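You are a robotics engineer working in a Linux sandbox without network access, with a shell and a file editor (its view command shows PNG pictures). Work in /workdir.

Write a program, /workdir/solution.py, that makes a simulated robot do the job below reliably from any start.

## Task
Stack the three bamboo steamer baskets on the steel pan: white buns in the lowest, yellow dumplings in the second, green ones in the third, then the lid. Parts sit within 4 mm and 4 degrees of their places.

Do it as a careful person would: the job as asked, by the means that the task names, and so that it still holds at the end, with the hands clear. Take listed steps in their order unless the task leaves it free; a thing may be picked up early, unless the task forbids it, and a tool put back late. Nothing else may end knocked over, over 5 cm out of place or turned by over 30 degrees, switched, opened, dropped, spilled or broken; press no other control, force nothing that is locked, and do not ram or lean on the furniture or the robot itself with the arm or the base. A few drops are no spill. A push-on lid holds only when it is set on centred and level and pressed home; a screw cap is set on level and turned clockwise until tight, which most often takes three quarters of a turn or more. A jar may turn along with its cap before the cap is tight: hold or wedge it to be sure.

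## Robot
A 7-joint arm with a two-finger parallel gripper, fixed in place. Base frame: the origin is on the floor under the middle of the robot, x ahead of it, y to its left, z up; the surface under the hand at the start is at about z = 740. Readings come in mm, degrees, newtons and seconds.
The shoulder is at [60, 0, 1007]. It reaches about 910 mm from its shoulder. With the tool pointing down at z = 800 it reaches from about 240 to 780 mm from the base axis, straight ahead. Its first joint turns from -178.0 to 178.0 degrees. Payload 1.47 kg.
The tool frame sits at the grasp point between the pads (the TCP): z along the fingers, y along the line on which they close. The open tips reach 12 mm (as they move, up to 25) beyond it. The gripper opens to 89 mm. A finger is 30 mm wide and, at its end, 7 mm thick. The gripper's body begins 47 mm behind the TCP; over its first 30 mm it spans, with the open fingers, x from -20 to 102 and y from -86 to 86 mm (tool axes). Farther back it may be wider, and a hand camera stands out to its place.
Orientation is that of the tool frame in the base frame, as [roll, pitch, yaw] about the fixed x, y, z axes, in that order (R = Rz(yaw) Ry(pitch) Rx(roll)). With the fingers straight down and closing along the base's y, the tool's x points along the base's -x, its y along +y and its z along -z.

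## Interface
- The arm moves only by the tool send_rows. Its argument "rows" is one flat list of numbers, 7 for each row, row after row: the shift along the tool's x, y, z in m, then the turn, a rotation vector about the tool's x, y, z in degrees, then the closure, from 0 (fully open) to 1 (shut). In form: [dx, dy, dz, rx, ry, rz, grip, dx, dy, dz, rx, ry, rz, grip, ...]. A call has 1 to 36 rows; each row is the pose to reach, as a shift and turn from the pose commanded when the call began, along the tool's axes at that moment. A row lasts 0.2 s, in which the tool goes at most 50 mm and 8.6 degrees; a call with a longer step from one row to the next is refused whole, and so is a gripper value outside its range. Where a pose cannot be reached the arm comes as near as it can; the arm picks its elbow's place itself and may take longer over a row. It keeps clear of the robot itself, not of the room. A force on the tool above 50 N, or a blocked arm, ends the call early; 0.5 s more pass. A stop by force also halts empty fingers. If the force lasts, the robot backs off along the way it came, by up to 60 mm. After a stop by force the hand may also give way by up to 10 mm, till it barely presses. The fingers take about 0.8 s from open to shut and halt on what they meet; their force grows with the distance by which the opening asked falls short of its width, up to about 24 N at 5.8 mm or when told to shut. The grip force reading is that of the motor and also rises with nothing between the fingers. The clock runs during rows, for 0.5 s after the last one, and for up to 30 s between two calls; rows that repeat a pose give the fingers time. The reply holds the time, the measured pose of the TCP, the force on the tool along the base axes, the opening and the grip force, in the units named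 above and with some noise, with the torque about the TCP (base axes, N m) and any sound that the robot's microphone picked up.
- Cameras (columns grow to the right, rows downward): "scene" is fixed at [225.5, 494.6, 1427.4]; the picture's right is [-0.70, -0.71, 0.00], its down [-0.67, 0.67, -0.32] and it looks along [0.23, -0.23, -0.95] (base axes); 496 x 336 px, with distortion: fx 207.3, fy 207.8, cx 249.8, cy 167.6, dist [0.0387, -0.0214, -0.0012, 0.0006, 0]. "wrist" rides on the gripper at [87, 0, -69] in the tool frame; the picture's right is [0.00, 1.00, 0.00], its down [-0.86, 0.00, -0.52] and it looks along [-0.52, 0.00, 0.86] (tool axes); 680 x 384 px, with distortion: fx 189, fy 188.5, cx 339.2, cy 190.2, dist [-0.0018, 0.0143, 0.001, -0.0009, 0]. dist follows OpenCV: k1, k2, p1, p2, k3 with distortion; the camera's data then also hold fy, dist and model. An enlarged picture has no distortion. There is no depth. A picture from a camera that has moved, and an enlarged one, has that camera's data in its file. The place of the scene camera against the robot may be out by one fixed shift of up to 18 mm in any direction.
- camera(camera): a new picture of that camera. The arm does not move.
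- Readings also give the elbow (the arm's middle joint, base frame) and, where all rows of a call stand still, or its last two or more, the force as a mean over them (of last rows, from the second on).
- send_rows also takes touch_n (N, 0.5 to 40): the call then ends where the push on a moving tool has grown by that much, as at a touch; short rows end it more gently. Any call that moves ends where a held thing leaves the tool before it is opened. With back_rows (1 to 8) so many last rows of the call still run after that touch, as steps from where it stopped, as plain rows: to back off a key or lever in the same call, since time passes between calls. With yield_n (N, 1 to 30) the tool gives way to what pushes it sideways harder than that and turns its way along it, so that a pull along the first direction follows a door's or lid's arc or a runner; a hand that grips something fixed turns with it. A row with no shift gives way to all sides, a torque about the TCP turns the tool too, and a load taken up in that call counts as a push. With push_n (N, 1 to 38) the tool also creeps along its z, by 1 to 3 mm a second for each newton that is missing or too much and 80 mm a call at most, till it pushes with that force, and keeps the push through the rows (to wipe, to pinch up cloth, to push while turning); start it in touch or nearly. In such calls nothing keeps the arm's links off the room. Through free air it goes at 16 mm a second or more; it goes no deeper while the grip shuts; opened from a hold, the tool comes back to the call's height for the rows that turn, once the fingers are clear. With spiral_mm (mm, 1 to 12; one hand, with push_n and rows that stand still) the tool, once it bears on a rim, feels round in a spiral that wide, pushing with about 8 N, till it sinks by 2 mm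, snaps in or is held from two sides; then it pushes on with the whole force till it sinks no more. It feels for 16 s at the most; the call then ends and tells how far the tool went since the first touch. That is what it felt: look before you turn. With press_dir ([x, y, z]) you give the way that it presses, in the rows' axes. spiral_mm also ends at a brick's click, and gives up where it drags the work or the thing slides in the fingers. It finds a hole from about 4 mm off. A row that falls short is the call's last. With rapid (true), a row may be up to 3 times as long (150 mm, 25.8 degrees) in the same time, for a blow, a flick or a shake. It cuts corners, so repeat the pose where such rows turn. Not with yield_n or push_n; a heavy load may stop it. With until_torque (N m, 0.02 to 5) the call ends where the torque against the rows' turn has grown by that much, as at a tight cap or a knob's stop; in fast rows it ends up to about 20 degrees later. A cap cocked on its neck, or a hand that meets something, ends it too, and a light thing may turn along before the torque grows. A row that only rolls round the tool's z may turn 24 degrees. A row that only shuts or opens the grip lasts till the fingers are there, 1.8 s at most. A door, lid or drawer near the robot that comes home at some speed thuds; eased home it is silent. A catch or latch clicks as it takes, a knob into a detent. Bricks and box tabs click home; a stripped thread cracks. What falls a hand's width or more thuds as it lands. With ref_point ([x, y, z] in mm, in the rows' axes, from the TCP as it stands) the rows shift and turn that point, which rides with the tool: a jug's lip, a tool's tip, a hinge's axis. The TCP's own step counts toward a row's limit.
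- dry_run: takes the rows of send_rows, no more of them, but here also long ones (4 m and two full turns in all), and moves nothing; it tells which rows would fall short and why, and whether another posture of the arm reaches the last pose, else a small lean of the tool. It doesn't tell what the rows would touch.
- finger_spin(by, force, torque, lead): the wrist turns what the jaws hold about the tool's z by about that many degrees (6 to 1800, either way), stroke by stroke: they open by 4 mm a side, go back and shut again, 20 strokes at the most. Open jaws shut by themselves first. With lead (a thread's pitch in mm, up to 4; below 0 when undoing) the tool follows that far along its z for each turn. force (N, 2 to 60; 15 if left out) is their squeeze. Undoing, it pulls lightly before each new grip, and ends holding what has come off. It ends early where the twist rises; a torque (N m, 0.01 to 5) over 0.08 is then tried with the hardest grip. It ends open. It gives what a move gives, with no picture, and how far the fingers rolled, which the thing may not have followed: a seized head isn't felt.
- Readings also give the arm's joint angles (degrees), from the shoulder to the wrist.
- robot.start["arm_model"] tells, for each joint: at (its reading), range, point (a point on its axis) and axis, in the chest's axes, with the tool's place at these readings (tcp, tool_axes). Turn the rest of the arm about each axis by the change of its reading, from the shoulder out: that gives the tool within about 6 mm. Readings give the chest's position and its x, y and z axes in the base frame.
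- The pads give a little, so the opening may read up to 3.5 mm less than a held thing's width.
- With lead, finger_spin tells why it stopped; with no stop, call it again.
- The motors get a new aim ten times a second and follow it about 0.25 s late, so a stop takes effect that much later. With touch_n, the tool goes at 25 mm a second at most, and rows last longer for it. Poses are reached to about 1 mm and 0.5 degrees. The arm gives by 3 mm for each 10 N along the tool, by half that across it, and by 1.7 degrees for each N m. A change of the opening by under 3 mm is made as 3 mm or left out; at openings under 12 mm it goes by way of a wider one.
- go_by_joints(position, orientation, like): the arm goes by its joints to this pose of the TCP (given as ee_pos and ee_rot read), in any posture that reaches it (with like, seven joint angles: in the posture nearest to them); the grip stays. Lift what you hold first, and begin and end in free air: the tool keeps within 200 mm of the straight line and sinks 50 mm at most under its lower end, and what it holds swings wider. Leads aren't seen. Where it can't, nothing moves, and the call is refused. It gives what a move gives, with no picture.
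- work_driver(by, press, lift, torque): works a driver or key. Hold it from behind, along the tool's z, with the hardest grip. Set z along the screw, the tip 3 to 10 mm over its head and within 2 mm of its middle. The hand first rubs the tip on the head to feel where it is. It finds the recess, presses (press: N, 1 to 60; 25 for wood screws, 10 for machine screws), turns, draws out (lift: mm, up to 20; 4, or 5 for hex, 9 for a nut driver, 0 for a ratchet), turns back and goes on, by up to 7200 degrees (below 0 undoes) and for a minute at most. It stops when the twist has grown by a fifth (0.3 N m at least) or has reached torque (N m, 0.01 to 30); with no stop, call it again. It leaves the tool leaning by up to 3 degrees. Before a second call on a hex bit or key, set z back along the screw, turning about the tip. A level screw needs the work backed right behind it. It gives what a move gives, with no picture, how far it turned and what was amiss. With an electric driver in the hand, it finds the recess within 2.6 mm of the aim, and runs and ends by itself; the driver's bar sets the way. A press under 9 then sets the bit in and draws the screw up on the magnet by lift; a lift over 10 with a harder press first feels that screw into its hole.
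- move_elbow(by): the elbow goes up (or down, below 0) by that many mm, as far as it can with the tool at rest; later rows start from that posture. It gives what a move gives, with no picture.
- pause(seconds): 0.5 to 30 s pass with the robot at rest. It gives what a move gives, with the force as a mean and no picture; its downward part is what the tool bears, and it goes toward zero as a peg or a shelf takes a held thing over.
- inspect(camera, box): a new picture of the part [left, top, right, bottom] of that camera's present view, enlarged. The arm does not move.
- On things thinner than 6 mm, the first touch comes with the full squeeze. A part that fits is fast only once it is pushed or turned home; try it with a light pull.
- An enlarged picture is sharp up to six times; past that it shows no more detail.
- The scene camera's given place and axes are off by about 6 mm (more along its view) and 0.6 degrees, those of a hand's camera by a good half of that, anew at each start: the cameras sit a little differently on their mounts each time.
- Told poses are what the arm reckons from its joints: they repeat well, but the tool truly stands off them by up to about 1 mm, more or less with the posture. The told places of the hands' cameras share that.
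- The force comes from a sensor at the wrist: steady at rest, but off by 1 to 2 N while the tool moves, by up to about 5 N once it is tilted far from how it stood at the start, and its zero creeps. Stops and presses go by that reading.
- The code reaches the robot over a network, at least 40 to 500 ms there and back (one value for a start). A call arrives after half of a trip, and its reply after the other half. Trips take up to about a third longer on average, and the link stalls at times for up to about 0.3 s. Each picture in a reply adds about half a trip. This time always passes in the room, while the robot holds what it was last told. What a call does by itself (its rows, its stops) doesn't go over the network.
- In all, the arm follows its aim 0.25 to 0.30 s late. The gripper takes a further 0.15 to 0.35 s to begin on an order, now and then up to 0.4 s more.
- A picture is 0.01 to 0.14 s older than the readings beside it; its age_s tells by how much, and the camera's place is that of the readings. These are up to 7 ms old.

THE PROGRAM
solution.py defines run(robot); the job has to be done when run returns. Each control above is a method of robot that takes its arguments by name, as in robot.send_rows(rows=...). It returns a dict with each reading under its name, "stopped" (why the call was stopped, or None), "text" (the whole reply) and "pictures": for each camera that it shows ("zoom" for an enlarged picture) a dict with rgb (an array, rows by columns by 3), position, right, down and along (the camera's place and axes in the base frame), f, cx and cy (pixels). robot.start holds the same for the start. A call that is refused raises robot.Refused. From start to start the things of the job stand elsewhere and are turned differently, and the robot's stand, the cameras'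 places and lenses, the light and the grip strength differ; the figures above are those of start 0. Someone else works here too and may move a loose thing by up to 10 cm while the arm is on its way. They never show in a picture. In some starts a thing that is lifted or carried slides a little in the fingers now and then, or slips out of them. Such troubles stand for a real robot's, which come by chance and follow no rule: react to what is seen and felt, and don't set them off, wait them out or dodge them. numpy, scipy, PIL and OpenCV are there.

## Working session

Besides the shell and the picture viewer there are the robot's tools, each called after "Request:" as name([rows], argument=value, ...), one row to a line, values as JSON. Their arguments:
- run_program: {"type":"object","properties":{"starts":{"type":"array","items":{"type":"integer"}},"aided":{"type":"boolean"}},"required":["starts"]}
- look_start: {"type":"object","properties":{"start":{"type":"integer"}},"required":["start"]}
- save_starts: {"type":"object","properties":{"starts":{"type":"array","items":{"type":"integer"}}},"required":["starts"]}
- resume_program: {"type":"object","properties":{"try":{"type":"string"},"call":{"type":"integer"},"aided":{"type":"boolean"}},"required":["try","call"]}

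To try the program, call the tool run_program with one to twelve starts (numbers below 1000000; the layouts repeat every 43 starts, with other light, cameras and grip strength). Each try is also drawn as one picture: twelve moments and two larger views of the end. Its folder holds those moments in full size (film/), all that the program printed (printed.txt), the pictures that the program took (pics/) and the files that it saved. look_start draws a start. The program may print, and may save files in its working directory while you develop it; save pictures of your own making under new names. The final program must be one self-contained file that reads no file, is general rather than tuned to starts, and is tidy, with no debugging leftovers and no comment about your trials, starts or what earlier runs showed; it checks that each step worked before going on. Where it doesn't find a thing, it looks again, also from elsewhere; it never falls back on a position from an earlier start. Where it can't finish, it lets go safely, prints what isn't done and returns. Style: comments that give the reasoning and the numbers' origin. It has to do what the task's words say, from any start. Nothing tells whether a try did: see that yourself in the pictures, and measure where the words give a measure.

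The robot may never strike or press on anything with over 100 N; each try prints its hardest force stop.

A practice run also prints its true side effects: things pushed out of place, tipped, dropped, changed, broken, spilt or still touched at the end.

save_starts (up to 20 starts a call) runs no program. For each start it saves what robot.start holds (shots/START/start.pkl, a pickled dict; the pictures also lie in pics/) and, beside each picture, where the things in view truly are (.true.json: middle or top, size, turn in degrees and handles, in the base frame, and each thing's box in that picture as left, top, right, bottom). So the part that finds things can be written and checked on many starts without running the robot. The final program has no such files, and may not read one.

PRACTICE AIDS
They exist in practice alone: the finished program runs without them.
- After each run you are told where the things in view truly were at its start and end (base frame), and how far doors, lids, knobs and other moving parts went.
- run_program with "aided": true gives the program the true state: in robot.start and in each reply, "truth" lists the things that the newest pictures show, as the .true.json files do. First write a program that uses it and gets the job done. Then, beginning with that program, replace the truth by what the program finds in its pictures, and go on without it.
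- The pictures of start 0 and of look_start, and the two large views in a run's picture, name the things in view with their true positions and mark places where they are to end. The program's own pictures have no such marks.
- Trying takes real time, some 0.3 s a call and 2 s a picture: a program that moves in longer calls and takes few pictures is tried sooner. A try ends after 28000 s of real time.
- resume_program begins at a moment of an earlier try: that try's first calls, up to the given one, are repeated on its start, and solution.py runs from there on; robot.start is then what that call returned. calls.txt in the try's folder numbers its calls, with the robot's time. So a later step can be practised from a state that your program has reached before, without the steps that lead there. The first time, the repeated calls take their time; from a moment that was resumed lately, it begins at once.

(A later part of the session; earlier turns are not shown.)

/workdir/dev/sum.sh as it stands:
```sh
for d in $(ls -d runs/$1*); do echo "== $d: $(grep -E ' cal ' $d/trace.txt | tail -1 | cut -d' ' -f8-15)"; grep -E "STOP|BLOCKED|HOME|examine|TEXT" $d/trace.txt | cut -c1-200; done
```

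```bash
cd /workdir && python3 dev/t21.py 066; sh dev/sum.sh 066; ls runs/066_start60 runs/066_start60/film
```

```text
066_start58  bun 0.3,-0.4 0.6,-0.1 -0.7,-0.5  open -0.1,-0.1 0.0,-0.1 0.0,-0.0 1.5,0.3  cres 0.1,1.6 0.6,0.5 -0.3,-0.9
066_start59  bun -1.6,-0.3 -1.3,-0.3 0.1,-0.6  open 0.7,-0.1 0.5,0.2 0.9,-1.0 0.5,-0.2  cres 1.1,0.6 0.4,-0.5 0.4,-0.6
066_start60  bun 0.2,-0.6 -1.2,0.2 0.2,0.3  open 0.8,0.1 0.1,-0.2 -0.1,0.5 0.2,-0.0  cres 0.7,-0.7 0.7,0.6 0.5,-0.0
066_start61  bun -0.3,0.1 -0.0,-0.2 -0.3,-0.3  open -0.3,-0.2 0.6,-0.2 0.5,-0.3 0.1,-0.3  cres -0.3,-0.8 0.6,-0.4 0.4,-0.4
066_start63  bun -0.8,-0.2 -0.0,0.7 -0.4,0.4  open 0.5,0.4 0.3,0.7 -0.2,0.3 -0.1,0.6  cres 0.7,0.4 -0.1,-0.0 -0.9,0.5
066_start64  bun 0.1,0.1 -0.4,-0.0 0.5,0.3  open -0.5,-0.1 0.4,-0.4 -0.7,0.1 0.0,-0.5  cres 0.9,-0.7 0.2,-0.4 1.0,0.1
066_start65  bun -0.0,0.6 -0.4,-0.0 -0.6,0.1  open 0.5,0.4 0.3,-0.1 -0.0,0.2 -0.2,-0.3  cres 1.2,-1.1 0.6,0.8 0.8,0.3
066_start66  bun 0.1,0.2 -0.1,-0.6 0.3,-0.1  open 1.2,-0.6 0.0,-0.1 0.8,0.5 1.0,-0.1  cres 1.2,-0.4 0.1,-0.8 1.2,-0.2
bun 24 x y rad tan turn dist: mean [-0.2 -0.1 -0.4 -0.   0.   0.6] sd [0.6 0.4 0.5 0.4 0.  0.3] >3.2: 0
open 32 x y rad tan turn dist: mean [ 0.3 -0.  -0.1 -0.1  0.   0.6] sd [0.5 0.4 0.5 0.4 0.  0.4] >3.2: 0
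cres 24 x y rad tan turn dist: mean [ 0.5 -0.1  0.   0.1  0.7  0.9] sd [0.5 0.6 0.7 0.7 0.5 0.3] >3.2: 0
== runs/066_start58: miss 0.08 [0.07, -2.12, -0.19, -0.26, 0.03, 0.2]
95 STOP stopped in row 2: the held thing left the tool; the commanded pose is now the measured one [0.1, 0.2, -0.6] 42.5
125 STOP stopped in row 2: the held thing left the tool; the commanded pose is now the measured one [0.1, 0.1, -0.1] 42.0
133 STOP stopped in row 2: the held thing left the tool; the commanded pose is now the measured one [0.2, 0.3, 0.0] 42.0
== runs/066_start59: miss 0.14 [-1.25, -0.13, 4.85, -0.44, 0.12, -0.15]
115 STOP stopped in row 2: the held thing left the tool; the commanded pose is now the measured one [-0.3, 0.2, 0.0] 41.5
155 STOP stopped in row 31: the held thing left the tool; the commanded pose is now the measured one [-0.3, 0.2, 0.8] 42.0
194 STOP stopped in row 2: the held thing left the tool; the commanded pose is now the measured one [-0.1, 0.6, 0.2] 31.6
373 STOP stopped in row 6: the held thing left the tool; the commanded pose is now the measured one [-0.3, 0.3, -0.3] 0.0
== runs/066_start60: miss 0.09 [-0.99, 4.68, -6.08, 0.08, 0.11, 0.03]
91 STOP stopped in row 2: the held thing left the tool; the commanded pose is now the measured one [-0.2, 0.1, -0.1] 42.0
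137 STOP stopped in row 30: the held thing left the tool; the commanded pose is now the measured one [-0.1, 0.0, 0.9] 42.3
162 STOP stopped in row 2: the held thing left the tool; the commanded pose is now the measured one [-0.3, -0.1, 0.1] 42.0
189 examine [278.  493.  755.5] (array([274.9, 494. , 762.1]), 'err [-1.1  0.   1.1] yaw 0.0 tilt 119.0/125')
212 examine [288.4 517.1 755.5] (array([290.6, 518.1, 765. ]), 'err [-0.4 -0.9 -0. ] yaw 0.0 tilt 90.4/87')
238 STOP stopped in row 2: the held thing left the tool; the commanded pose is now the measured one [0.0, 0.1, 0.0] 41.1
264 HOME [63.8, -8.1, -2.8, 111.2, -0.6, 76.8, -118.8] [274.7, 382.4, 1055.9]
== runs/066_start61: miss 0.12 [-3.74, -1.7, 2.64, 0.04, -0.23, -0.06]
69 STOP stopped in row 2: the held thing left the tool; the commanded pose is now the measured one [-0.1, 0.1, 0.2] 42.5
239 STOP stopped in row 2: the held thing left the tool; the commanded pose is now the measured one [0.0, 0.1, 0.2] 32.0
== runs/066_start63: miss 0.15 [2.33, 3.56, -4.07, 0.61, 0.05, -0.06]
117 STOP stopped in row 2: the held thing left the tool; the commanded pose is now the measured one [0.0, 0.0, 0.2] 41.1
== runs/066_start64: miss 0.12 [0.57, 3.7, 3.4, -0.35, 0.22, -0.1]
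109 STOP stopped in row 2: the held thing left the tool; the commanded pose is now the measured one [0.2, 0.3, -0.4] 42.5
117 STOP stopped in row 2: the held thing left the tool; the commanded pose is now the measured one [0.0, 0.3, -0.1] 50.4
== runs/066_start65: miss 0.09 [1.38, 2.39, 2.9, -0.0, 0.09, 0.02]
65 STOP stopped in row 2: the held thing left the tool; the commanded pose is now the measured one [0.1, -0.5, -0.3] 42.4
73 STOP stopped in row 2: the held thing left the tool; the commanded pose is now the measured one [0.2, -0.3, 0.2] 42.4
104 STOP stopped in row 2: the held thing left the tool; the commanded pose is now the measured one [0.5, -0.2, -0.1] 42.4
== runs/066_start66: miss 0.12 [-3.51, 0.4, 8.18, 0.18, 0.01, 0.16]
100 STOP stopped in row 2: the held thing left the tool; the commanded pose is now the measured one [-0.3, 0.1, -0.4] 42.5
130 STOP stopped in row 2: the held thing left the tool; the commanded pose is now the measured one [-0.6, 0.1, -0.4] 42.5
138 STOP stopped in row 2: the held thing left the tool; the commanded pose is now the measured one [-0.5, 0.2, -0.4] 42.2
runs/066_start60:
calls.txt
film
film.png
joints.npy
log.pkl
pics
printed.txt
solution.py
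trace.txt

runs/066_start60/film:
00_0s.png
01_45s.png
02_79s.png
03_105s.png
04_152s.png
05_218s.png
06_307s.png
07_429s.png
08_602s.png
09_709s.png
10_836s.png
11_956s.png
```

View /workdir/runs/066_start60/film.png

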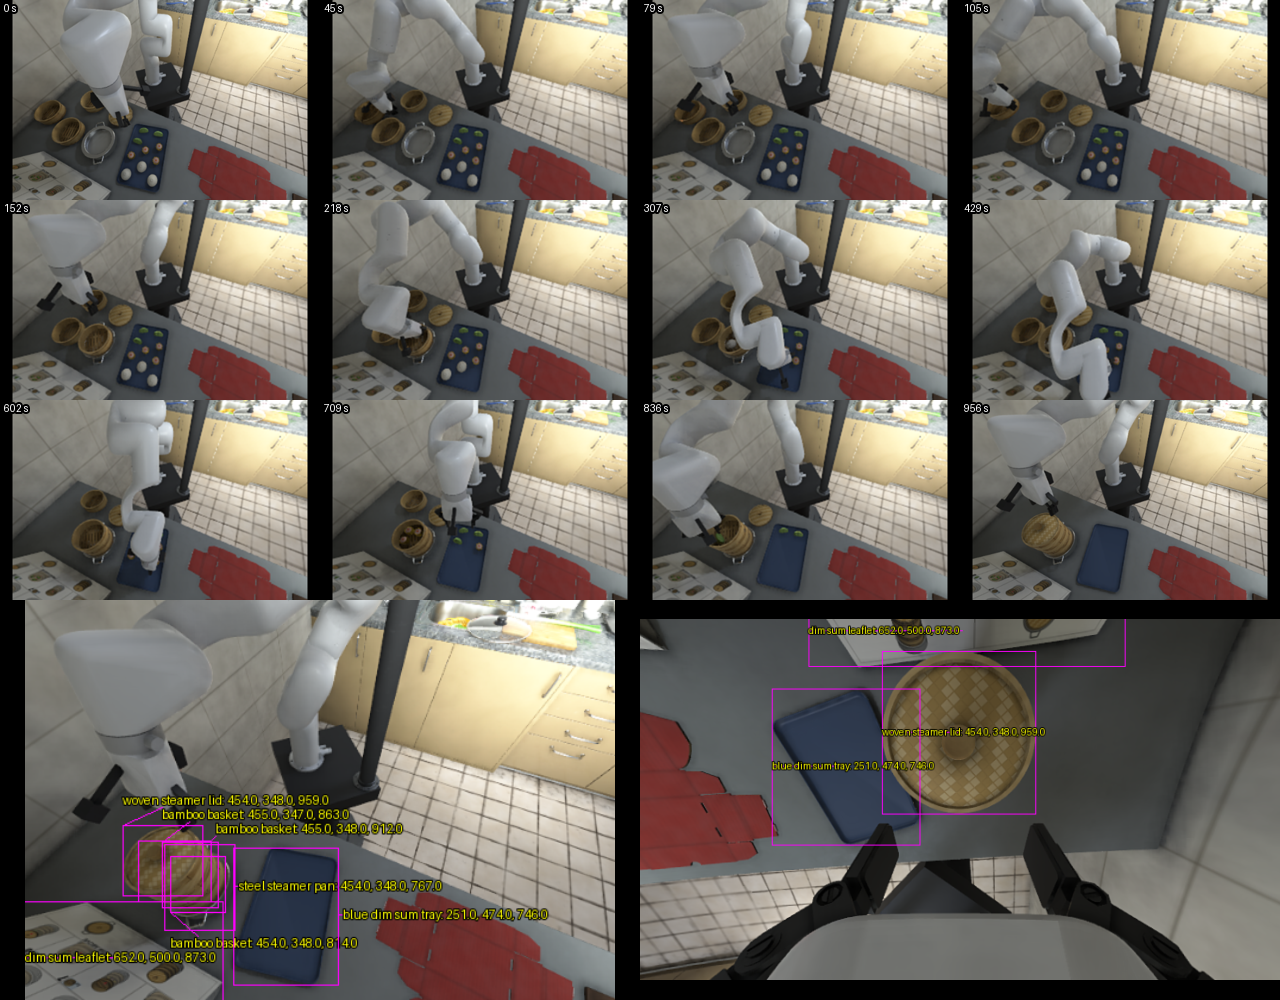

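```bash
cd /workdir && cat -n src/a_base.py
```

```text
     1	"""Build the dim sum steamer: pan, basket, buns, basket, yellow dumplings, basket, green dumplings, lid.
     2	
     3	Everything is found with the wrist camera, which is first calibrated on the spot. Each thing is
     4	looked at again right before it is gripped and after it is set down, and is gripped anew if it
     5	does not sit as the leaflet draws it. Lengths are in mm and angles in degrees.
     6	
     7	A pose is a 4x4 matrix with z up. A thing's origin is the middle of its foot. The hand's origin
     8	is the TCP, with x towards the wrist camera and y along the line on which the fingers close.
     9	"""
    10	from contextlib import suppress
    11	from dataclasses import dataclass
    12	
    13	import cv2
    14	import numpy as np
    15	from scipy.ndimage import gaussian_filter1d
    16	from scipy.optimize import least_squares
    17	from scipy.spatial import ConvexHull
    18	from scipy.spatial.transform import Rotation
    19	
    20	
    21	class Trouble(Exception):
    22	    """The job cannot be finished."""
    23	
    24	
    25	class Again(Exception):
    26	    """A step did not work out: look again and repeat it."""
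    27	
    28	
    29	# ---------------------------------------------------------------- geometry
    30	
    31	def pose(x=0.0, y=0.0, z=0.0, yaw=0.0, lean=0.0, roll=0.0):
    32	    """Poses from numbers or arrays. A positive lean raises the +x side, a positive roll the +y side."""
    33	    x, y, z, yaw, lean, roll = np.broadcast_arrays(x, y, z, yaw, lean, roll)
    34	    angles = np.stack([yaw, -lean, roll], -1).reshape(-1, 3)
    35	    out = np.zeros(x.shape + (4, 4))
    36	    out[..., :3, :3] = Rotation.from_euler("ZYX", angles, degrees=True).as_matrix().reshape(x.shape + (3, 3))
    37	    out[..., 3] = np.stack([x, y, z, np.ones(x.shape)], -1)
    38	    return out
    39	
    40	
    41	def numbers(at):
    42	    """x, y, z, yaw, lean and roll of one pose."""
    43	    yaw, pitch, roll = Rotation.from_matrix(at[:3, :3]).as_euler("ZYX", degrees=True)
    44	    return np.array([*at[:3, 3], yaw, -pitch, roll])
    45	
    46	
    47	def moved(at, points):
    48	    """Points of a pose's own frame in the base frame (for many poses: one set for each)."""
    49	    return points @ np.swapaxes(at[..., :3, :3], -1, -2) + at[..., None, :3, 3]
    50	
    51	
    52	def raised(at, by):
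    53	    return pose(z=by) @ at
    54	
    55	
    56	def heading_of(vector):
    57	    return np.degrees(np.arctan2(vector[..., 1], vector[..., 0]))
    58	
    59	
    60	def yaw_of(at):
    61	    return heading_of(at[..., :3, 0])
    62	
    63	
    64	def tilt_of(at):
    65	    return np.degrees(np.arccos(np.clip(at[..., 2, 2], -1, 1)))
    66	
    67	
    68	def apart(a, b):
    69	    """Level distance between two poses."""
    70	    return np.linalg.norm(a[..., :2, 3] - b[..., :2, 3], axis=-1)
    71	
    72	
    73	def wrap(angle, period=360):
    74	    return (angle + period / 2) % period - period / 2
    75	
    76	
    77	def unit(angle):
    78	    """Level unit vectors at these headings."""
    79	    a = np.radians(angle)
    80	    return np.stack([np.cos(a), np.sin(a), np.zeros_like(a)], -1)
    81	
    82	
    83	def every(*choices):
    84	    """All combinations of the choices, as one flat array for each."""
    85	    return [grid.ravel() for grid in np.meshgrid(*choices, indexing="ij")]
    86	
    87	
    88	# ---------------------------------------------------------------- the things
    89	
    90	@dataclass(frozen=True, eq=False)
    91	class Kind:
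    92	    name: str
    93	    count: int
    94	    radius: float
    95	    height: float
    96	    solids: tuple        # upright shapes that bound it; see `solid`
    97	    period: float = 0    # the turn after which it looks the same; 0 if it is round
    98	    rings: tuple = ()    # (radius, height) of the circular edges that show from above
    99	    width: float = 0     # between the pads, not squeezed
   100	    hold: float = 0      # the opening asked for to hold it
   101	    squeeze: float = 0   # the least force (N) with which food is safely held
   102	    slack: tuple = ()    # how much wider the fingers may open to pass over it, the roomiest first
   103	    tips: float = 0      # the fingertips' height over its foot when it is gripped
   104	    places: tuple = (0,)  # headings of its places on the stack, from the pan's x axis
   105	    spread: float = 0    # their distance from the stack's axis
   106	
   107	
   108	def solid(radius, top, a=0j, b=0j, hollow=-99):
   109	    """All that is lower than `top` and between `hollow` and `radius` from the line a-b (x + iy)."""
   110	    return a, b, hollow, radius, top
   111	
   112	
   113	# Sizes are measured on the things. The places are read off the leaflet's drawings: the pan's handles
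   114	# lie along its y axis, and so do the baskets' slats. Food is held with under 1 N, far from the 7 N that dent it.
   115	# A green dumpling is widest at its foot and has to be gripped there. A yellow one is gripped high, so
   116	# that the thick part of the fingers passes over its neighbours.
   117	PAN = Kind("pan", 1, 79, 54, (solid(79, 54), solid(13, 42, -12 + 95j, 12 + 95j), solid(13, 42, -12 - 95j, 12 - 95j)),
   118	           180, ((78.4, 54), (64.9, 54), (62.8, 52)))
   119	BASKET = Kind("basket", 3, 69, 57, (solid(69.5, 57, hollow=62.7),),
   120	              180, ((69.3, 57), (64.2, 57), (62.6, 55)), width=8, slack=(22,), tips=29)
   121	LID = Kind("lid", 1, 69, 53, (solid(69.5, 30), solid(13, 53)),
   122	           180, ((69.2, 24), (64.2, 24)), width=26, slack=(20,), tips=33)
   123	BUN = Kind("white bun", 3, 22, 31, (solid(22.3, 18), solid(18, 25), solid(10, 31)),
   124	           width=44, hold=42.1, squeeze=0.6, slack=(10, 5), tips=2.5, places=(-90, 30, 150), spread=32)
   125	YELLOW = Kind("yellow dumpling", 4, 16.5, 32, (solid(16.5, 27), solid(8, 32)), 0, ((13, 27), (3.4, 31.3)),
   126	              width=33, hold=31.7, squeeze=0.4, slack=(10, 5), tips=11, places=(-67.5, 22.5, 112.5, 202.5), spread=32)
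   127	GREEN = Kind("green dumpling", 3, 26, 28, (solid(14, 14, -5, 5), solid(9, 14, -17, 17), solid(6, 28, -15, 15)), 360,
   128	             width=28, hold=26.9, squeeze=0.25, slack=(10, 4), tips=2.3, places=(-90, 30, 150), spread=33.5)
   129	CORNERS = (98 + 143j, -98 + 143j, -98 - 143j, 98 - 143j)
   130	TRAY = Kind("tray", 1, 176, 12, tuple(solid(2, 12, CORNERS[i - 1], CORNERS[i]) for i in range(4)), 180)
   131	FOODS = (BUN, YELLOW, GREEN)
   132	
   133	COUNTER = 740            # the counter's height, as the job gives it
   134	NEST = 8                 # a basket's or the lid's foot sinks this far into what is under it
   135	STACK_HEIGHT = 246       # from the counter to the top of the lid's knob
   136	BASKET_FLOOR = 11        # top of the slats over the foot
   137	WALL_MIDDLE = 65.3       # radius at which flat pads meet a basket's wall
   138	LID_TOP = 28             # top of the lid's weave over its foot
   139	BUN_WAIST = 9            # height at which a bun is widest
   140	DOT_HEIGHT = 31.3        # middle of the red dot on a yellow dumpling
   141	TRAY_HALF = (100, 145)   # half the tray's width and length
   142	TRAY_FLOOR = 4
   143	
   144	
   145	@dataclass(eq=False)
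   146	class Thing:
   147	    kind: Kind
   148	    at: np.ndarray
   149	
   150	    def middle(self):
   151	        return moved(self.at, np.array([[0, 0, self.kind.height / 2]]))[0]
   152	
   153	    def toppled(self):
   154	        return self.kind in FOODS and tilt_of(self.at) > 15
   155	
   156	    def solids(self):
   157	        if self.toppled():
   158	            # A band along the inside of its outline from above.
   159	            body, ways = moved(self.at, BODIES[self.kind]), unit(np.arange(0, 360, 20))
   160	            corners = (body[(body @ ways.T).argmax(0)] - 6 * ways) @ (1, 1j, 0)
   161	            return np.array([solid(6, body[:, 2].max(), a, b) for a, b in zip(corners, np.roll(corners, 1))], complex)
   162	        rows = np.array(self.kind.solids, complex)
   163	        rows[:, :2] = rows[:, :2] * np.exp(1j * np.radians(yaw_of(self.at))) + complex(*self.at[:2, 3])
   164	        rows[:, 4] += self.at[2, 3] + self.kind.radius * np.sin(np.radians(tilt_of(self.at)))
   165	        return rows
   166	
   167	
   168	def envelope(kind):
   169	    """Points of a round cage that holds a thing: its lower edge first, then its upper edge."""
   170	    ring = unit(np.arange(0, 360, 15)) * kind.radius
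   171	    return np.vstack([ring, ring + (0, 0, kind.rings[0][1] if kind is LID else kind.height)])
   172	
   173	
   174	def distances(points, solids):
   175	    """For each point and each solid: how far beside it and how far over it the point is (below 0 within)."""
   176	    a, b = solids[:, 0], solids[:, 1]
   177	    hollow, radius, top = solids[:, 2:].real.T
   178	    offset = (points[..., 0] + 1j * points[..., 1])[..., None] - a
   179	    share = np.clip((offset * np.conj(b - a)).real / (np.abs(b - a) ** 2 + 1e-9), 0, 1)
   180	    distance = np.abs(offset - share * (b - a))
   181	    return np.maximum(distance - radius, hollow - distance), points[..., 2, None] - top
   182	
   183	
   184	def bun_body():
   185	    """Points on a bun, a dome on a flat foot, sized to its outline in pictures."""
   186	    around, rise = every(np.arange(0, 360, 10), np.radians(np.arange(-30, 90, 10)))
   187	    radius = 23 * np.cos(rise) ** np.where(rise > 0, 0.85, 1)
   188	    return unit(around) * radius[:, None] + np.outer(11 + np.where(rise > 0, 18.5, 22) * np.sin(rise), (0, 0, 1))
   189	
   190	
   191	def yellow_body():
   192	    """Points on a yellow dumpling's wrapper, a cup with a rounded foot."""
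   193	    ring = unit(np.arange(0, 360, 10))
   194	    return np.vstack([ring * r + (0, 0, z) for r, z in ((12, 0), (15, 2.5), (16.5, 7), (16.7, 13), (16.5, 28.5))])
   195	
   196	
   197	def green_body():
   198	    """Points on a green dumpling: long along x, bulging towards -y, with a crest on top."""
   199	    along = np.sin(np.linspace(-np.pi / 2, np.pi / 2, 25))
   200	    full = np.maximum(1 - along ** 2, 0)
   201	    x, middle, half, crest = 25.2 * along, 3.5 - 3.9 * full, 14 * full ** 0.46, 23.7 * full ** 0.41
   202	    layers = [(side * wide, z) for side in (-1, 1) for wide, z in ((0.85, 0), (1, 5.1), (0.94, 5.1 + 0.24 * crest))]
   203	    return np.vstack([np.c_[x, middle + wide * half, z + 0 * x] for wide, z in layers + [(0, 5.1 + crest)]])
   204	
   205	
   206	BODIES = {BUN: bun_body(), YELLOW: yellow_body(), GREEN: green_body()}
   207	
   208	
   209	# ---------------------------------------------------------------- the hand's shape
   210	
   211	OPEN = 88.8                          # widest opening; the opening falls linearly with the closure
   212	TOOL = np.diag([1.0, -1, -1, 1])     # turns the hand's frame into the robot's tool frame, and back
   213	
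   214	
   215	def tip_length(gap):
   216	    """How far the fingertips reach under the TCP; they swing on links (measured by touch)."""
   217	    return np.interp(gap, (0, 13, 27, 34, 44, 58, 71, 89), (24.5, 25, 24.8, 24.6, 23.8, 21.6, 18.4, 12.3))
   218	
   219	
   220	def finger_boxes(gap):
   221	    """Both fingers as boxes (low corner, high corner): the pad, the rib on its back, and the links that spread above."""
   222	    # Half the width, the thickness, and from where to where over the tip (measured by touch).
   223	    parts = ((15, 7, 0, 41), (7.5, 13.5, 8.5, 41),
   224	             (14, 14.5, 41, 45), (14, 18, 45, 50), (15, 24, 50, 55), (15, 32, 55, 70), (15, 42, 70, 85))
   225	    tip = -tip_length(gap)
   226	    return [((-half, side * gap / 2, tip + low), (half, side * (gap / 2 + thick), tip + high))
   227	            for side in (-1, 1) for half, thick, low, high in parts]
   228	
   229	
   230	# The gripper's body, the camera, the box opposite the camera and the wrist.
   231	BODY_BOXES = [((-25, -55, 47), (25, 55, 70)), ((25, -22, 47), (105, 22, 70)),
   232	              ((-70, -22, 65), (-25, 22, 70)), ((-50, -55, 100), (50, 55, 160))]
   233	# The underside of the disc that the arm's last joints sweep round the hand, and their top. Both swing far out,
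   234	# and the disc comes low, when the hand leans.
   235	WRIST_POINTS = np.vstack([unit(np.arange(0, 360, 20)) * r + (0, 0, 195) for r in (60, 95, 125)])
   236	WRIST_TOP = np.array([[0, 0, 330]])
   237	
   238	
   239	def outposts(boxes, step):
   240	    """Points on the boxes' lower faces and up their outer edges, which is where the hand would meet things."""
   241	    points = []
   242	    for low, high in boxes:
   243	        x, y, z = (np.linspace(a, b, int(np.ceil(abs(b - a) / step)) + 1) for a, b in zip(low, high))
   244	        points += [np.column_stack(every(x, y, z[:1])), np.column_stack(every(x[[0, -1]], y[-1:], z[1:-1]))]
   245	    return np.vstack(points)
   246	
   247	
   248	def hand_points(gap):
   249	    """Points of the slim ends of the fingers, and points of the bulk above them."""
   250	    boxes = finger_boxes(gap)
   251	    slim = [box for box in boxes if box[0][2] + tip_length(gap) < 49]
   252	    return outposts(slim, 7.5), outposts([box for box in boxes if box not in slim] + BODY_BOXES, 22)
   253	
   254	
```

```bash
cd /workdir && cat -n src/b_vision.py
```

```text
     1	# ---------------------------------------------------------------- pictures
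     2	
     3	def log_colours(rgb):
     4	    """Brightness, red over green and green over blue, as logarithms: the last two ignore light and shade."""
     5	    level = np.log(cv2.GaussianBlur(rgb.astype(np.float32), (0, 0), 0.7) + 6)
     6	    return np.dstack([level.mean(2), level[..., 0] - level[..., 1], level[..., 1] - level[..., 2]])
     7	
     8	
     9	def colour_cast(picture):
    10	    """The camera's cast. Counter and walls are grey and fill most of a wide picture."""
    11	    colours = log_colours(picture["rgb"])
    12	    rows, columns = colours.shape[:2]
    13	    cast = np.median(colours[:rows * 3 // 5, columns // 7:-columns // 7], axis=(0, 1))
    14	    return cast * np.float32([0, 1, 1])
    15	
    16	
    17	# Measured (red over green, green over blue): bamboo (0.2, 0.37), tray (-0.14, -0.24), bun (0.02, 0.05),
    18	# green dumpling (-0.2, 0.5), a yellow dumpling's pink top (0.2, 0.07) and its red dot (0.76, 0.65).
    19	GREENNESS = np.float32([0, -2, 1])    # about 0.9 on a green dumpling, and 0 on both bamboo and the tray
    20	
    21	
    22	def is_bamboo(c):
    23	    return (c[..., 1] > 0.04) & (c[..., 1] < 0.45) & (c[..., 2] > 0.2) & (c[..., 2] < 0.7)
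    24	
    25	
    26	def is_blue(c):
    27	    return c[..., 1] + c[..., 2] < -0.19
    28	
    29	
    30	def is_grey(c):
    31	    return (np.abs(c[..., 1]) < 0.12) & (c[..., 2] > -0.1) & (c[..., 2] < 0.2)
    32	
    33	
    34	def is_green(c):
    35	    return (c @ GREENNESS > 0.3) & (c[..., 1] < 0.13) & (c[..., 2] > 0.1)
    36	
    37	
    38	def is_pink(c):
    39	    return (c[..., 1] > 0.08) & (c[..., 1] > c[..., 2] - 0.03)
    40	
    41	
    42	def is_yellow(c):
    43	    return (c[..., 1] > 0.05) & (c[..., 2] > 0.6) | is_pink(c)
    44	
    45	
    46	def is_dot(c):
    47	    return (c[..., 1] > 0.48) & (c[..., 2] > 0.25)
    48	
    49	
    50	FOOD_COLOURS = {BUN: is_grey, YELLOW: is_yellow, GREEN: is_green}
    51	
    52	
    53	def camera_pose(picture):
    54	    at = np.eye(4)
    55	    at[:3] = np.column_stack([picture[key] for key in ("right", "down", "along", "position")])
    56	    return at
    57	
    58	
    59	def pixels(picture, camera, points):
    60	    """Where points show in a picture taken from this camera pose, and their depth."""
    61	    local = (points - camera[:3, 3]) @ camera[:3, :3]
    62	    depth = np.maximum(local[..., 2], 1.0)
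    63	    # The lens model only holds within the picture, whose corners lie about 2.1 focal lengths out.
    64	    x, y = np.clip(local[..., 0] / depth, -2.2, 2.2), np.clip(local[..., 1] / depth, -2.2, 2.2)
    65	    k1, k2, p1, p2, k3 = picture.get("dist", (0,) * 5)
    66	    r2 = x * x + y * y
    67	    gain = 1 + r2 * (k1 + r2 * (k2 + r2 * k3))
    68	    x, y = x * gain + 2 * p1 * x * y + p2 * (r2 + 2 * x * x), y * gain + 2 * p2 * x * y + p1 * (r2 + 2 * y * y)
    69	    return np.stack([picture["cx"] + picture["f"] * x, picture["cy"] + picture.get("fy", picture["f"]) * y], -1), depth
    70	
    71	
    72	class View:
    73	    """A picture with the pose of its camera."""
    74	
    75	    def __init__(self, picture, camera, cast):
    76	        self.picture, self.camera = picture, camera
    77	        self.colours = log_colours(picture["rgb"]) - cast
    78	        self.clear = np.ones(self.colours.shape[:2], np.float32)
    79	
    80	    def project(self, points):
    81	        return pixels(self.picture, self.camera, points)[0]
    82	
    83	    def grain(self, points):
    84	        """The size of a pixel at these points."""
    85	        return pixels(self.picture, self.camera, points)[1] / self.picture["f"]
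    86	
    87	    def cover(self, points):
    88	        """The part of the picture that a convex body of these points covers."""
    89	        border = cv2.convexHull(self.project(points).astype(np.int32))
    90	        return cv2.fillConvexPoly(np.zeros_like(self.clear), border, 1.0)
    91	
    92	    def hide(self, points):
    93	        self.clear *= 1 - self.cover(points)
    94	
    95	    def sample(self, points):
    96	        """Colours at a 2D array of points, and whether each point is in clear view."""
    97	        where = self.project(points).astype(np.float32)
    98	        return (cv2.remap(self.colours, where, None, cv2.INTER_LINEAR, borderMode=cv2.BORDER_REPLICATE),
    99	                cv2.remap(self.clear, where, None, cv2.INTER_LINEAR) > 0.99)
   100	
   101	
   102	class Plan:
   103	    """A view redrawn as if seen straight from above, true to scale at the height of `centre`."""
   104	
   105	    def __init__(self, view, centre, half, step):
   106	        self.step = step
   107	        offsets = np.arange(-half, half + step / 2, step)
   108	        self.x, self.y = np.meshgrid(offsets, offsets)
   109	        self.points = np.dstack([self.x, self.y, 0 * self.x]) + centre
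   110	        self.colours, self.seen = view.sample(self.points)
   111	
   112	    def slopes(self, blur):
   113	        """Gradients of the three colour channels as complex numbers, whose angle is a heading."""
   114	        smooth = cv2.GaussianBlur(self.colours, (0, 0), blur / self.step)
   115	        dy, dx = np.gradient(smooth, self.step, axis=(0, 1))
   116	        return dx + 1j * dy
   117	
   118	    def blobs(self, mask, least, most):
   119	        """The points of each connected patch whose area lies in this range."""
   120	        count, labels, stats, _ = cv2.connectedComponentsWithStats((mask & self.seen).astype(np.uint8))
   121	        return [self.points[labels == i] for i in range(1, count)
   122	                if least <= stats[i, cv2.CC_STAT_AREA] * self.step ** 2 <= most]
   123	
   124	    def circles(self, radii, least):
   125	        """Centres round which the edges run along circles of these radii, the best first."""
   126	        slopes = self.slopes(max(self.step, 1.0))
   127	        # Squaring makes dark-to-light and light-to-dark alike; 0.012 per mm is the slope of mere grain.
   128	        field = (slopes ** 2).sum(2) / ((np.abs(slopes) ** 2).sum(2) + 0.012 ** 2) * self.seen
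   129	        n = int(max(radii) / self.step) + 3
   130	        offset = self.step * (np.arange(-n, n + 1) + 1j * np.arange(-n, n + 1)[:, None])
   131	        band = sum(np.exp(-((np.abs(offset) - r) / (1.5 * self.step)) ** 2) for r in radii)
   132	        band /= band.sum()
   133	        kernel = band * np.exp(2j * np.angle(offset))
   134	
   135	        def summed(image, weights):
   136	            return cv2.filter2D(image.astype(np.float32), -1, weights, borderType=cv2.BORDER_CONSTANT)
   137	        share = summed(self.seen, band)
   138	        score = (summed(field.real, kernel.real) + summed(field.imag, kernel.imag)) / np.maximum(share, 0.5)
   139	        peaks = (score >= cv2.dilate(score, np.ones((n, n), np.uint8))) & (score > least)
   140	        return self.points[peaks][np.argsort(-score[peaks])]
   141	
   142	
   143	# ---------------------------------------------------------------- finding things
   144	
   145	def outline(view, kind, at):
   146	    """A thing's edges in its own frame: points (station, edge, xyz) and an outward direction per station."""
   147	    if not kind.rings or Thing(kind, at).toppled():
   148	        return silhouette(view, kind, at)
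   149	    normals = unit(np.arange(0, 360, 3.0))
   150	    return np.stack([normals * r + (0, 0, z) for r, z in kind.rings], 1), normals
   151	
   152	
   153	def silhouette(view, kind, at):
   154	    """The line at which a piece of food ends in a view, laid out as `outline` does."""
   155	    body = BODIES[kind]
   156	    corners = body[ConvexHull(view.project(moved(at, body))).vertices]
   157	    corners = np.vstack([corners, corners[:1]])
   158	    length = np.r_[0, np.cumsum(np.linalg.norm(np.diff(corners, axis=0), axis=1))]
   159	    points = np.column_stack([np.interp(np.linspace(0, length[-1], 72, endpoint=False), length, c) for c in corners.T])
   160	    eye = (np.linalg.inv(at) @ view.camera)[:3, 3]
   161	    normals = np.cross(np.roll(points, -1, 0) - np.roll(points, 1, 0), points - eye)
   162	    normals *= np.sign(((points - body.mean(0)) * normals).sum(1))[:, None] / np.linalg.norm(normals, axis=1)[:, None]
   163	    return points[:, None], normals
   164	
   165	
   166	def edge_offsets(view, points, normals, reach):
   167	    """For each station: how far along its normal the edges fit best, how strong they are, and if it is in view."""
   168	    grain = float(np.median(view.grain(points)))
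   169	    step = max(0.15, 0.4 * grain)
   170	    shifts = np.arange(-reach - 2 * grain - 1, reach + 2 * grain + 1, step)
   171	    lines = points[:, :, None] + normals[:, None, None] * shifts[:, None]
   172	    colours, seen = view.sample(lines.reshape(-1, len(shifts), 3))
   173	    slope = gaussian_filter1d(colours, max(0.3, 0.8 * grain) / step, axis=1, order=1, mode="nearest") / step
   174	    # The square root lets several faint edges in the right spacing outweigh a single strong one.
   175	    strength = np.sqrt(np.linalg.norm(slope * (1, 1.5, 1.5), axis=2)).reshape(lines.shape[:3]).mean(1)
   176	    best = np.argmax(strength * (np.abs(shifts) <= reach) * (1 - 0.2 * (shifts / reach) ** 2), axis=1)
   177	    return shifts[best], strength[np.arange(len(best)), best], seen.reshape(lines.shape[:3]).all((1, 2))
   178	
   179	
   180	# Which of a pose's six numbers a fit may change.
   181	LEVEL, TURNED, RAISED, SLID, SWUNG = (0, 1), (0, 1, 3), (0, 1, 2), (0, 2), (0, 2, 4)
   182	
   183	
   184	def fit(view, kind, at, free=LEVEL, reaches=(7, 4, 2.5), frame=None):
   185	    """Move a pose until the thing's edges lie on the picture's; along the axes of `frame`, or else level ones."""
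   186	    frame = pose(*at[:3, 3]) if frame is None else frame
   187	    within, change = np.linalg.inv(frame) @ at, np.zeros(6)
   188	    for reach in reaches:
   189	        own, normals = outline(view, kind, at)
   190	        points, normals = moved(at, own), normals @ at[:3, :3].T
   191	        offsets, _, seen = edge_offsets(view, points, normals, reach)
   192	        if seen.mean() < 0.2:
   193	            break
   194	        own, points, normals, offsets = own[seen, 0], points[seen, 0], normals[seen], offsets[seen]
   195	        found = view.project(points + normals * offsets[:, None])
   196	        # Misses are taken across the edge in the picture, and scaled to mm at the thing.
   197	        along = view.project(points + np.cross(normals, at[:3, 2]) * bool(kind.rings)) - view.project(points)
   198	        out = view.project(points + normals) - view.project(points)
   199	        out -= along * ((out * along).sum(1) / ((along ** 2).sum(1) + 1e-9))[:, None]
   200	        out *= (view.grain(points) / np.linalg.norm(out, axis=1))[:, None]
   201	
   202	        def misses(x):
   203	            # The last unknown grows the outline: blur makes a bright thing look a little larger.
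   204	            change[list(free)] = x[:-1]
   205	            shown = view.project(moved(frame @ pose(*change) @ within, own))
   206	            return np.r_[((shown - found) * out).sum(1) + x[-1], 0.01 * x[:-1], x[-1] * (1 if free is LEVEL else 10)]
   207	        misses(least_squares(misses, np.r_[change[list(free)], 0], loss="cauchy", f_scale=reach / 6, x_scale=1.0,
   208	                             xtol=1e-3, ftol=1e-4).x)
   209	        at = frame @ pose(*change) @ within
   210	    return at
   211	
   212	
   213	def fit_freely(views, kind, at):
   214	    """Shift and turn a piece of food any way until its outline lies on edges in all views. Gives their strength too."""
   215	    for reach in (7, 7, 5, 4, 3, 3, 2, 2):
   216	        middle, rows = Thing(kind, at).middle(), []
   217	        for view in views:
   218	            own, normals = silhouette(view, kind, at)
   219	            points, normals = moved(at, own), normals @ at[:3, :3].T
   220	            offsets, strength, seen = edge_offsets(view, points, normals, reach)
   221	            # How far each station moves outwards for a mm along, and a degree about, each axis.
   222	            rows.append(np.c_[normals, np.radians(np.cross(points[:, 0] - middle, normals)), offsets, strength * seen])
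   223	        rates, (offsets, strength) = np.vstack(rows)[:, :6], np.vstack(rows)[:, 6:].T
   224	        step = np.zeros(6)
   225	        for _ in range(4):
   226	            weighted = rates.T * strength / (1 + ((rates @ step - offsets) * 4 / reach) ** 2)
   227	            step = np.linalg.solve(weighted @ rates + np.diag([0.05] * 3 + [0.005] * 3), weighted @ offsets)
   228	        at = pose(*middle + step[:3], step[5], -step[4], step[3]) @ pose(*-middle) @ at
   229	    return at, np.mean(strength / (1 + ((rates @ step - offsets) / 0.6) ** 2))
   230	
   231	
   232	def agreement(view, kind, at):
   233	    """The share of a thing's outline along which the clearest edge for some way round lies on it."""
   234	    own, normals = outline(view, kind, at)
   235	    if kind is GREEN:
   236	        # Its crest can show more clearly than its shaded foot, so it is judged by colour: green within, none without.
   237	        colours, seen = view.sample(moved(at, own + normals[:, None] * [[-2.5], [3]]))
   238	        green = is_green(colours)[seen.all(1)]
   239	        return np.mean(green[:, 0] & ~green[:, 1]) if len(green) > 0.2 * len(own) else 0.0
   240	    close = 0.8 + 0.6 * view.grain(at[:3, 3])
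   241	    offsets, _, seen = edge_offsets(view, moved(at, own), normals @ at[:3, :3].T, 4 * close)
   242	    if seen.mean() < 0.2:
   243	        return 0.0
   244	    return np.mean(np.abs(offsets[seen] - np.clip(np.median(offsets[seen]), -0.8 * close, 0.8 * close)) < close)
   245	
   246	
   247	def share_of(view, test, at, radii, height):
   248	    """The share of points on these circles round a pose whose colour passes a test."""
   249	    colours, seen = view.sample(moved(at, np.stack([unit(np.arange(0, 360, 10)) * r + (0, 0, height) for r in radii])))
   250	    return test(colours)[seen].mean() if seen.any() else 0.0
   251	
   252	
   253	def has_colour(view, thing):
   254	    """Whether a piece of food, whichever way up, has its kind's colour well within its outline."""
   255	    colours, seen = view.sample(0.3 * thing.middle() + 0.7 * moved(thing.at, BODIES[thing.kind])[None])
   256	    # Much else is as grey as a bun, so its test is the strictest.
   257	    return seen.any() and FOOD_COLOURS[thing.kind](colours)[seen].mean() > (0.85 if thing.kind is BUN else 0.65)
   258	
   259	
   260	def looks_like(view, kind, at):
   261	    """Whether the colours within a fitted outline are those of this kind of thing."""
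   262	    if kind is PAN:
   263	        return min(share_of(view, is_grey, at, radii, PAN.height) for radii in ((68, 72, 76), (15, 30, 45, 60))) > 0.7
   264	    if kind is BUN:
   265	        return share_of(view, is_grey, at, (4, 9, 14), 20) > 0.8
   266	    if kind is YELLOW:
   267	        return share_of(view, is_pink, at, (6, 8), 29) > 0.6
   268	    if kind is GREEN:
   269	        return share_of(view, is_green, at, (3, 7), 14) > 0.8
   270	    rim = kind.rings[0][1]
   271	    if share_of(view, is_bamboo, at, (66,), rim) < 0.7:
   272	        return False
   273	    # The lid is as bright as its rim all over; a basket's shaded inside is far darker (by about 0.6).
   274	    colours, seen = view.sample(moved(at, np.stack([unit(np.arange(0, 360, 5)) * r + (0, 0, rim) for r in (66.5, 25, 35, 45, 50)])))
   275	    if not seen[1:].any():
   276	        return False
   277	    hollow = np.median(colours[0, seen[0], 0]) - np.percentile(colours[1:, :, 0][seen[1:]], 30) > 0.25
   278	    return hollow == (kind is BASKET)
   279	
   280	
   281	def shows_pleats(view, kind, at):
   282	    """Whether a bun or a green dumpling has its pleats on top: the outline alone is much the same upside down."""
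   283	    plan = Plan(view, at[:3, 3] + at[:3, 2] * (kind.height - 2), 14, 0.5)
   284	    fine, coarse = (cv2.GaussianBlur(plan.colours[..., 0], (0, 0), blur / plan.step) for blur in (0.8, 2))
   285	    # Measured ripple in brightness: a bun's knot over 2.2 %, else under 0.7; a crest over 4 %, else under 2.4.
   286	    return np.std((fine - coarse)[np.hypot(plan.x, plan.y) < 8]) > (0.013 if kind is BUN else 0.031)
   287	
   288	
   289	def refind(view, kind, at, least=0.55):
   290	    """The exact pose of a thing that stands upright within a few mm of this one, or None."""
   291	    at = fit(view, kind, at, TURNED if kind is GREEN else LEVEL)
   292	    if kind in (BUN, GREEN) and not shows_pleats(view, kind, at):
   293	        return None
   294	    return at if agreement(view, kind, at) > least and looks_like(view, kind, at) else None
   295	
   296	
   297	def find(view, kind, centre, half):
   298	    """Poses of all things of a kind that stand at the height of `centre` and within `half` of it."""
   299	    height = {BUN: 11, GREEN: 8, YELLOW: DOT_HEIGHT}.get(kind) or kind.rings[0][1]
   300	    step = max(0.5 if kind is YELLOW else 1.0, (half + kind.radius) / 350)
   301	    plan = Plan(view, np.add(centre, (0, 0, height)), half + kind.radius, step)
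   302	    if kind is YELLOW:
   303	        guesses = [pose(*blob.mean(0)) for blob in plan.blobs(is_dot(plan.colours), 10, 110)]
   304	    elif kind is GREEN:
   305	        guesses = [pose(*blob.mean(0), long_axis(blob)) for blob in plan.blobs(is_green(plan.colours), 600, 2600)]
   306	    else:
   307	        radii = [BUN.radius + 0.7] if kind is BUN else [r for r, _ in kind.rings[:2]]
   308	        guesses = [pose(*point) for point in plan.circles(radii, 0.3)[:12]]
   309	    found = []
   310	    for guess in guesses:
   311	        guess = raised(guess, -height)
   312	        if kind is GREEN:
   313	            guess = right_way_round(view, guess)
   314	        at = refind(view, kind, guess, 0.72)
   315	        if at is not None and all(apart(at, other) > kind.radius / 2 for other in found):
   316	            found.append(at)
   317	    return found
   318	
   319	
   320	def patches(view, kind, centre, half):
   321	    """The middles of all patches with the colour and size of this food, whichever way up it may be."""
   322	    plan = Plan(view, np.add(centre, (0, 0, kind.height / 2)), half + kind.radius, 1.0)
   323	    if kind is BUN:
   324	        # It is as grey as the counter, but nearly round from every side.
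   325	        return [point for point in plan.circles((18, 20.5, 23), 0.33)
   326	                if share_of(view, is_grey, pose(*point), (4, 9, 13), 0) > 0.8]
   327	    mask = cv2.medianBlur(FOOD_COLOURS[kind](plan.colours).astype(np.uint8), 7)
   328	    # Peaks of the distance from the patch's border tell pieces apart that touch.
   329	    depth = cv2.GaussianBlur(cv2.distanceTransform(mask * plan.seen, cv2.DIST_L2, 5), (0, 0), 2)
   330	    return list(plan.points[(depth >= cv2.dilate(depth, np.ones((31, 31), np.uint8))) & (depth > 6)])
   331	
   332	
   333	def pink_miss(view, at):
   334	    """The share of a yellow dumpling's picture that is pink where its open top is not, or the other way round."""
   335	    radius, height = YELLOW.rings[0]
   336	    top = view.cover(moved(at, np.vstack([radius * unit(np.arange(0, 360, 20)) + (0, 0, height), (0, 0, DOT_HEIGHT)])))
   337	    top *= (np.linalg.inv(at) @ view.camera)[2, 3] > height
   338	    whole = view.cover(moved(at, BODIES[YELLOW])) * view.clear > 0
   339	    return (np.abs(top[whole] - is_pink(view.colours[whole]))).sum() / max(whole.sum(), 1)
   340	
   341	
   342	def find_any_way_up(views, kind, point):
   343	    """The pose of the piece of food whose middle is about at a point, or None if there is no such piece."""
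   344	    def merit(found):
   345	        at, strength = found
   346	        if kind is BUN and tilt_of(at) < 60 and not any(shows_pleats(view, kind, at) for view in views):
   347	            return 0
   348	        if kind is YELLOW:
   349	            strength *= 1 - np.mean([pink_miss(view, at) for view in views])
   350	        # It rests on something, most likely on the floor, which lies half its height under the point.
   351	        hovers = moved(at, BODIES[kind])[:, 2].min() - point[2] + kind.height / 2
   352	        return strength * (1 - min(abs(hovers) / 100, 0.15))
   353	    at = max((fit_freely(views, kind, pose(*point, yaw, 0, roll) @ pose(z=-kind.height / 2))
   354	              for yaw in range(0, 360, 30) for roll in (0, 100, -130)), key=merit)[0]
   355	    good = [has_colour(view, Thing(kind, at)) and agreement(view, kind, at) > 0.55 for view in views]
   356	    return at if np.mean(good) >= 0.5 else None
   357	
   358	
   359	def long_axis(points):
   360	    spread = points[:, :2] - points[:, :2].mean(0)
   361	    return np.degrees(np.angle(((spread[:, 0] + 1j * spread[:, 1]) ** 2).sum())) / 2
   362	
   363	
   364	def right_way_round(view, at):
   365	    """Of a green dumpling's two possible headings, the one whose bulge is on the side where the picture has it."""
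   366	    def miss(trial):
   367	        own, normals = outline(view, GREEN, trial)
   368	        offsets, _, seen = edge_offsets(view, moved(trial, own), normals @ trial[:3, :3].T, 2.5)
   369	        return np.minimum(np.abs(offsets - np.median(offsets)), 1.5)[seen].sum() / max(seen.sum(), 1)
   370	    return min((fit(view, GREEN, at @ pose(yaw=turn), TURNED) for turn in (0, 180)), key=miss)
   371	
   372	
   373	def edge_heading(view, at, height, radii, blur, fold):
   374	    """The heading across the edges in a ring round a pose; they repeat `fold` times in a full turn."""
   375	    plan = Plan(view, moved(at, np.array([[0, 0, height]]))[0], radii[1] + 3 * blur, 0.5)
   376	    slope = plan.slopes(blur)[..., 0]
   377	    radius = np.hypot(plan.x, plan.y)
   378	    use = plan.seen & (radius >= radii[0]) & (radius < radii[1])
   379	    return np.degrees(np.angle((np.abs(slope) ** 2 * np.exp(1j * fold * np.angle(slope)))[use].sum())) / fold
   380	
   381	
   382	def handle_outline(view, kind, at):
   383	    """The pan's two wire handles, laid out as `outline` does: both sides of each straight piece."""
   384	    pieces = [((-14, 104.5), (14, 104.5)), ((20.5, 85), (18.5, 99)), ((-20.5, 85), (-18.5, 99))]
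   385	    points, normals = [], []
   386	    for side in (-1, 1):
   387	        for a, b in side * np.array(pieces):
   388	            normal = np.array([b[1] - a[1], a[0] - b[0], 0]) / np.linalg.norm(b - a)
   389	            for p in np.linspace(a, b, 10):
   390	                points.append([np.r_[p, 39] + normal * edge for edge in (-2.3, 2.3)])
   391	                normals.append(normal)
   392	    return np.array(points), np.array(normals)
   393	
   394	
   395	def with_heading(view, kind, at):
   396	    """The pose turned to the pan's handles, a basket's slats or the lid's weave, as seen from above."""
   397	    if kind is BASKET:
   398	        yaw = edge_heading(view, at, BASKET_FLOOR, (0, 46), 0.7, 2)
   399	    elif kind is LID:
   400	        # The weave's squares give the axes; its broad stripes, which run at 45 degrees, tell x from y.
   401	        squares, stripes = edge_heading(view, at, 27, (20, 54), 0.5, 4), edge_heading(view, at, 27, (20, 50), 4, 2) + 45
   402	        yaw = stripes + wrap(squares - stripes, 90)
   403	    else:
   404	        own, normals = handle_outline(view, kind, at)
   405	
   406	        def strength_at(yaw):
   407	            trial = pose(*at[:3, 3], yaw)
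   408	            _, strength, seen = edge_offsets(view, moved(trial, own), normals @ trial[:3, :3].T, 0.8)
   409	            return (strength * seen).sum()
   410	        yaw = max(np.arange(0, 180, 1.5), key=strength_at)
   411	        yaw = max(yaw + np.arange(-1.5, 1.6, 0.25), key=strength_at)
   412	    q = numbers(at)
   413	    return pose(*q[:3], yaw) if tilt_of(at) < 0.1 else at @ pose(yaw=yaw - q[3])
   414	
   415	
   416	def find_tray(view, centre, half):
   417	    """The tray's pose from its blue patch, or None unless its whole outline is in view."""
   418	    plan = Plan(view, np.add(centre, (0, 0, TRAY.height - 2)), half, max(1.0, half / 400))
   419	    blue = cv2.morphologyEx(is_blue(plan.colours).astype(np.uint8), cv2.MORPH_OPEN, np.ones((3, 3), np.uint8))
   420	    for blob in plan.blobs(blue > 0, 25e3, 75e3):
   421	        middle, size, yaw = cv2.minAreaRect(blob[:, :2].astype(np.float32))
   422	        # Before the camera is calibrated, both sides can show up to 6 % too long or too short.
   423	        scale = np.sort(size) / TRAY_HALF / 2
   424	        if np.abs(scale - 1).max() < 0.1 and np.ptp(scale) < 0.045:
   425	            return pose(*middle, centre[2], yaw + 90 * (size[0] > size[1]))
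   426	    return None
   427	
   428	
```

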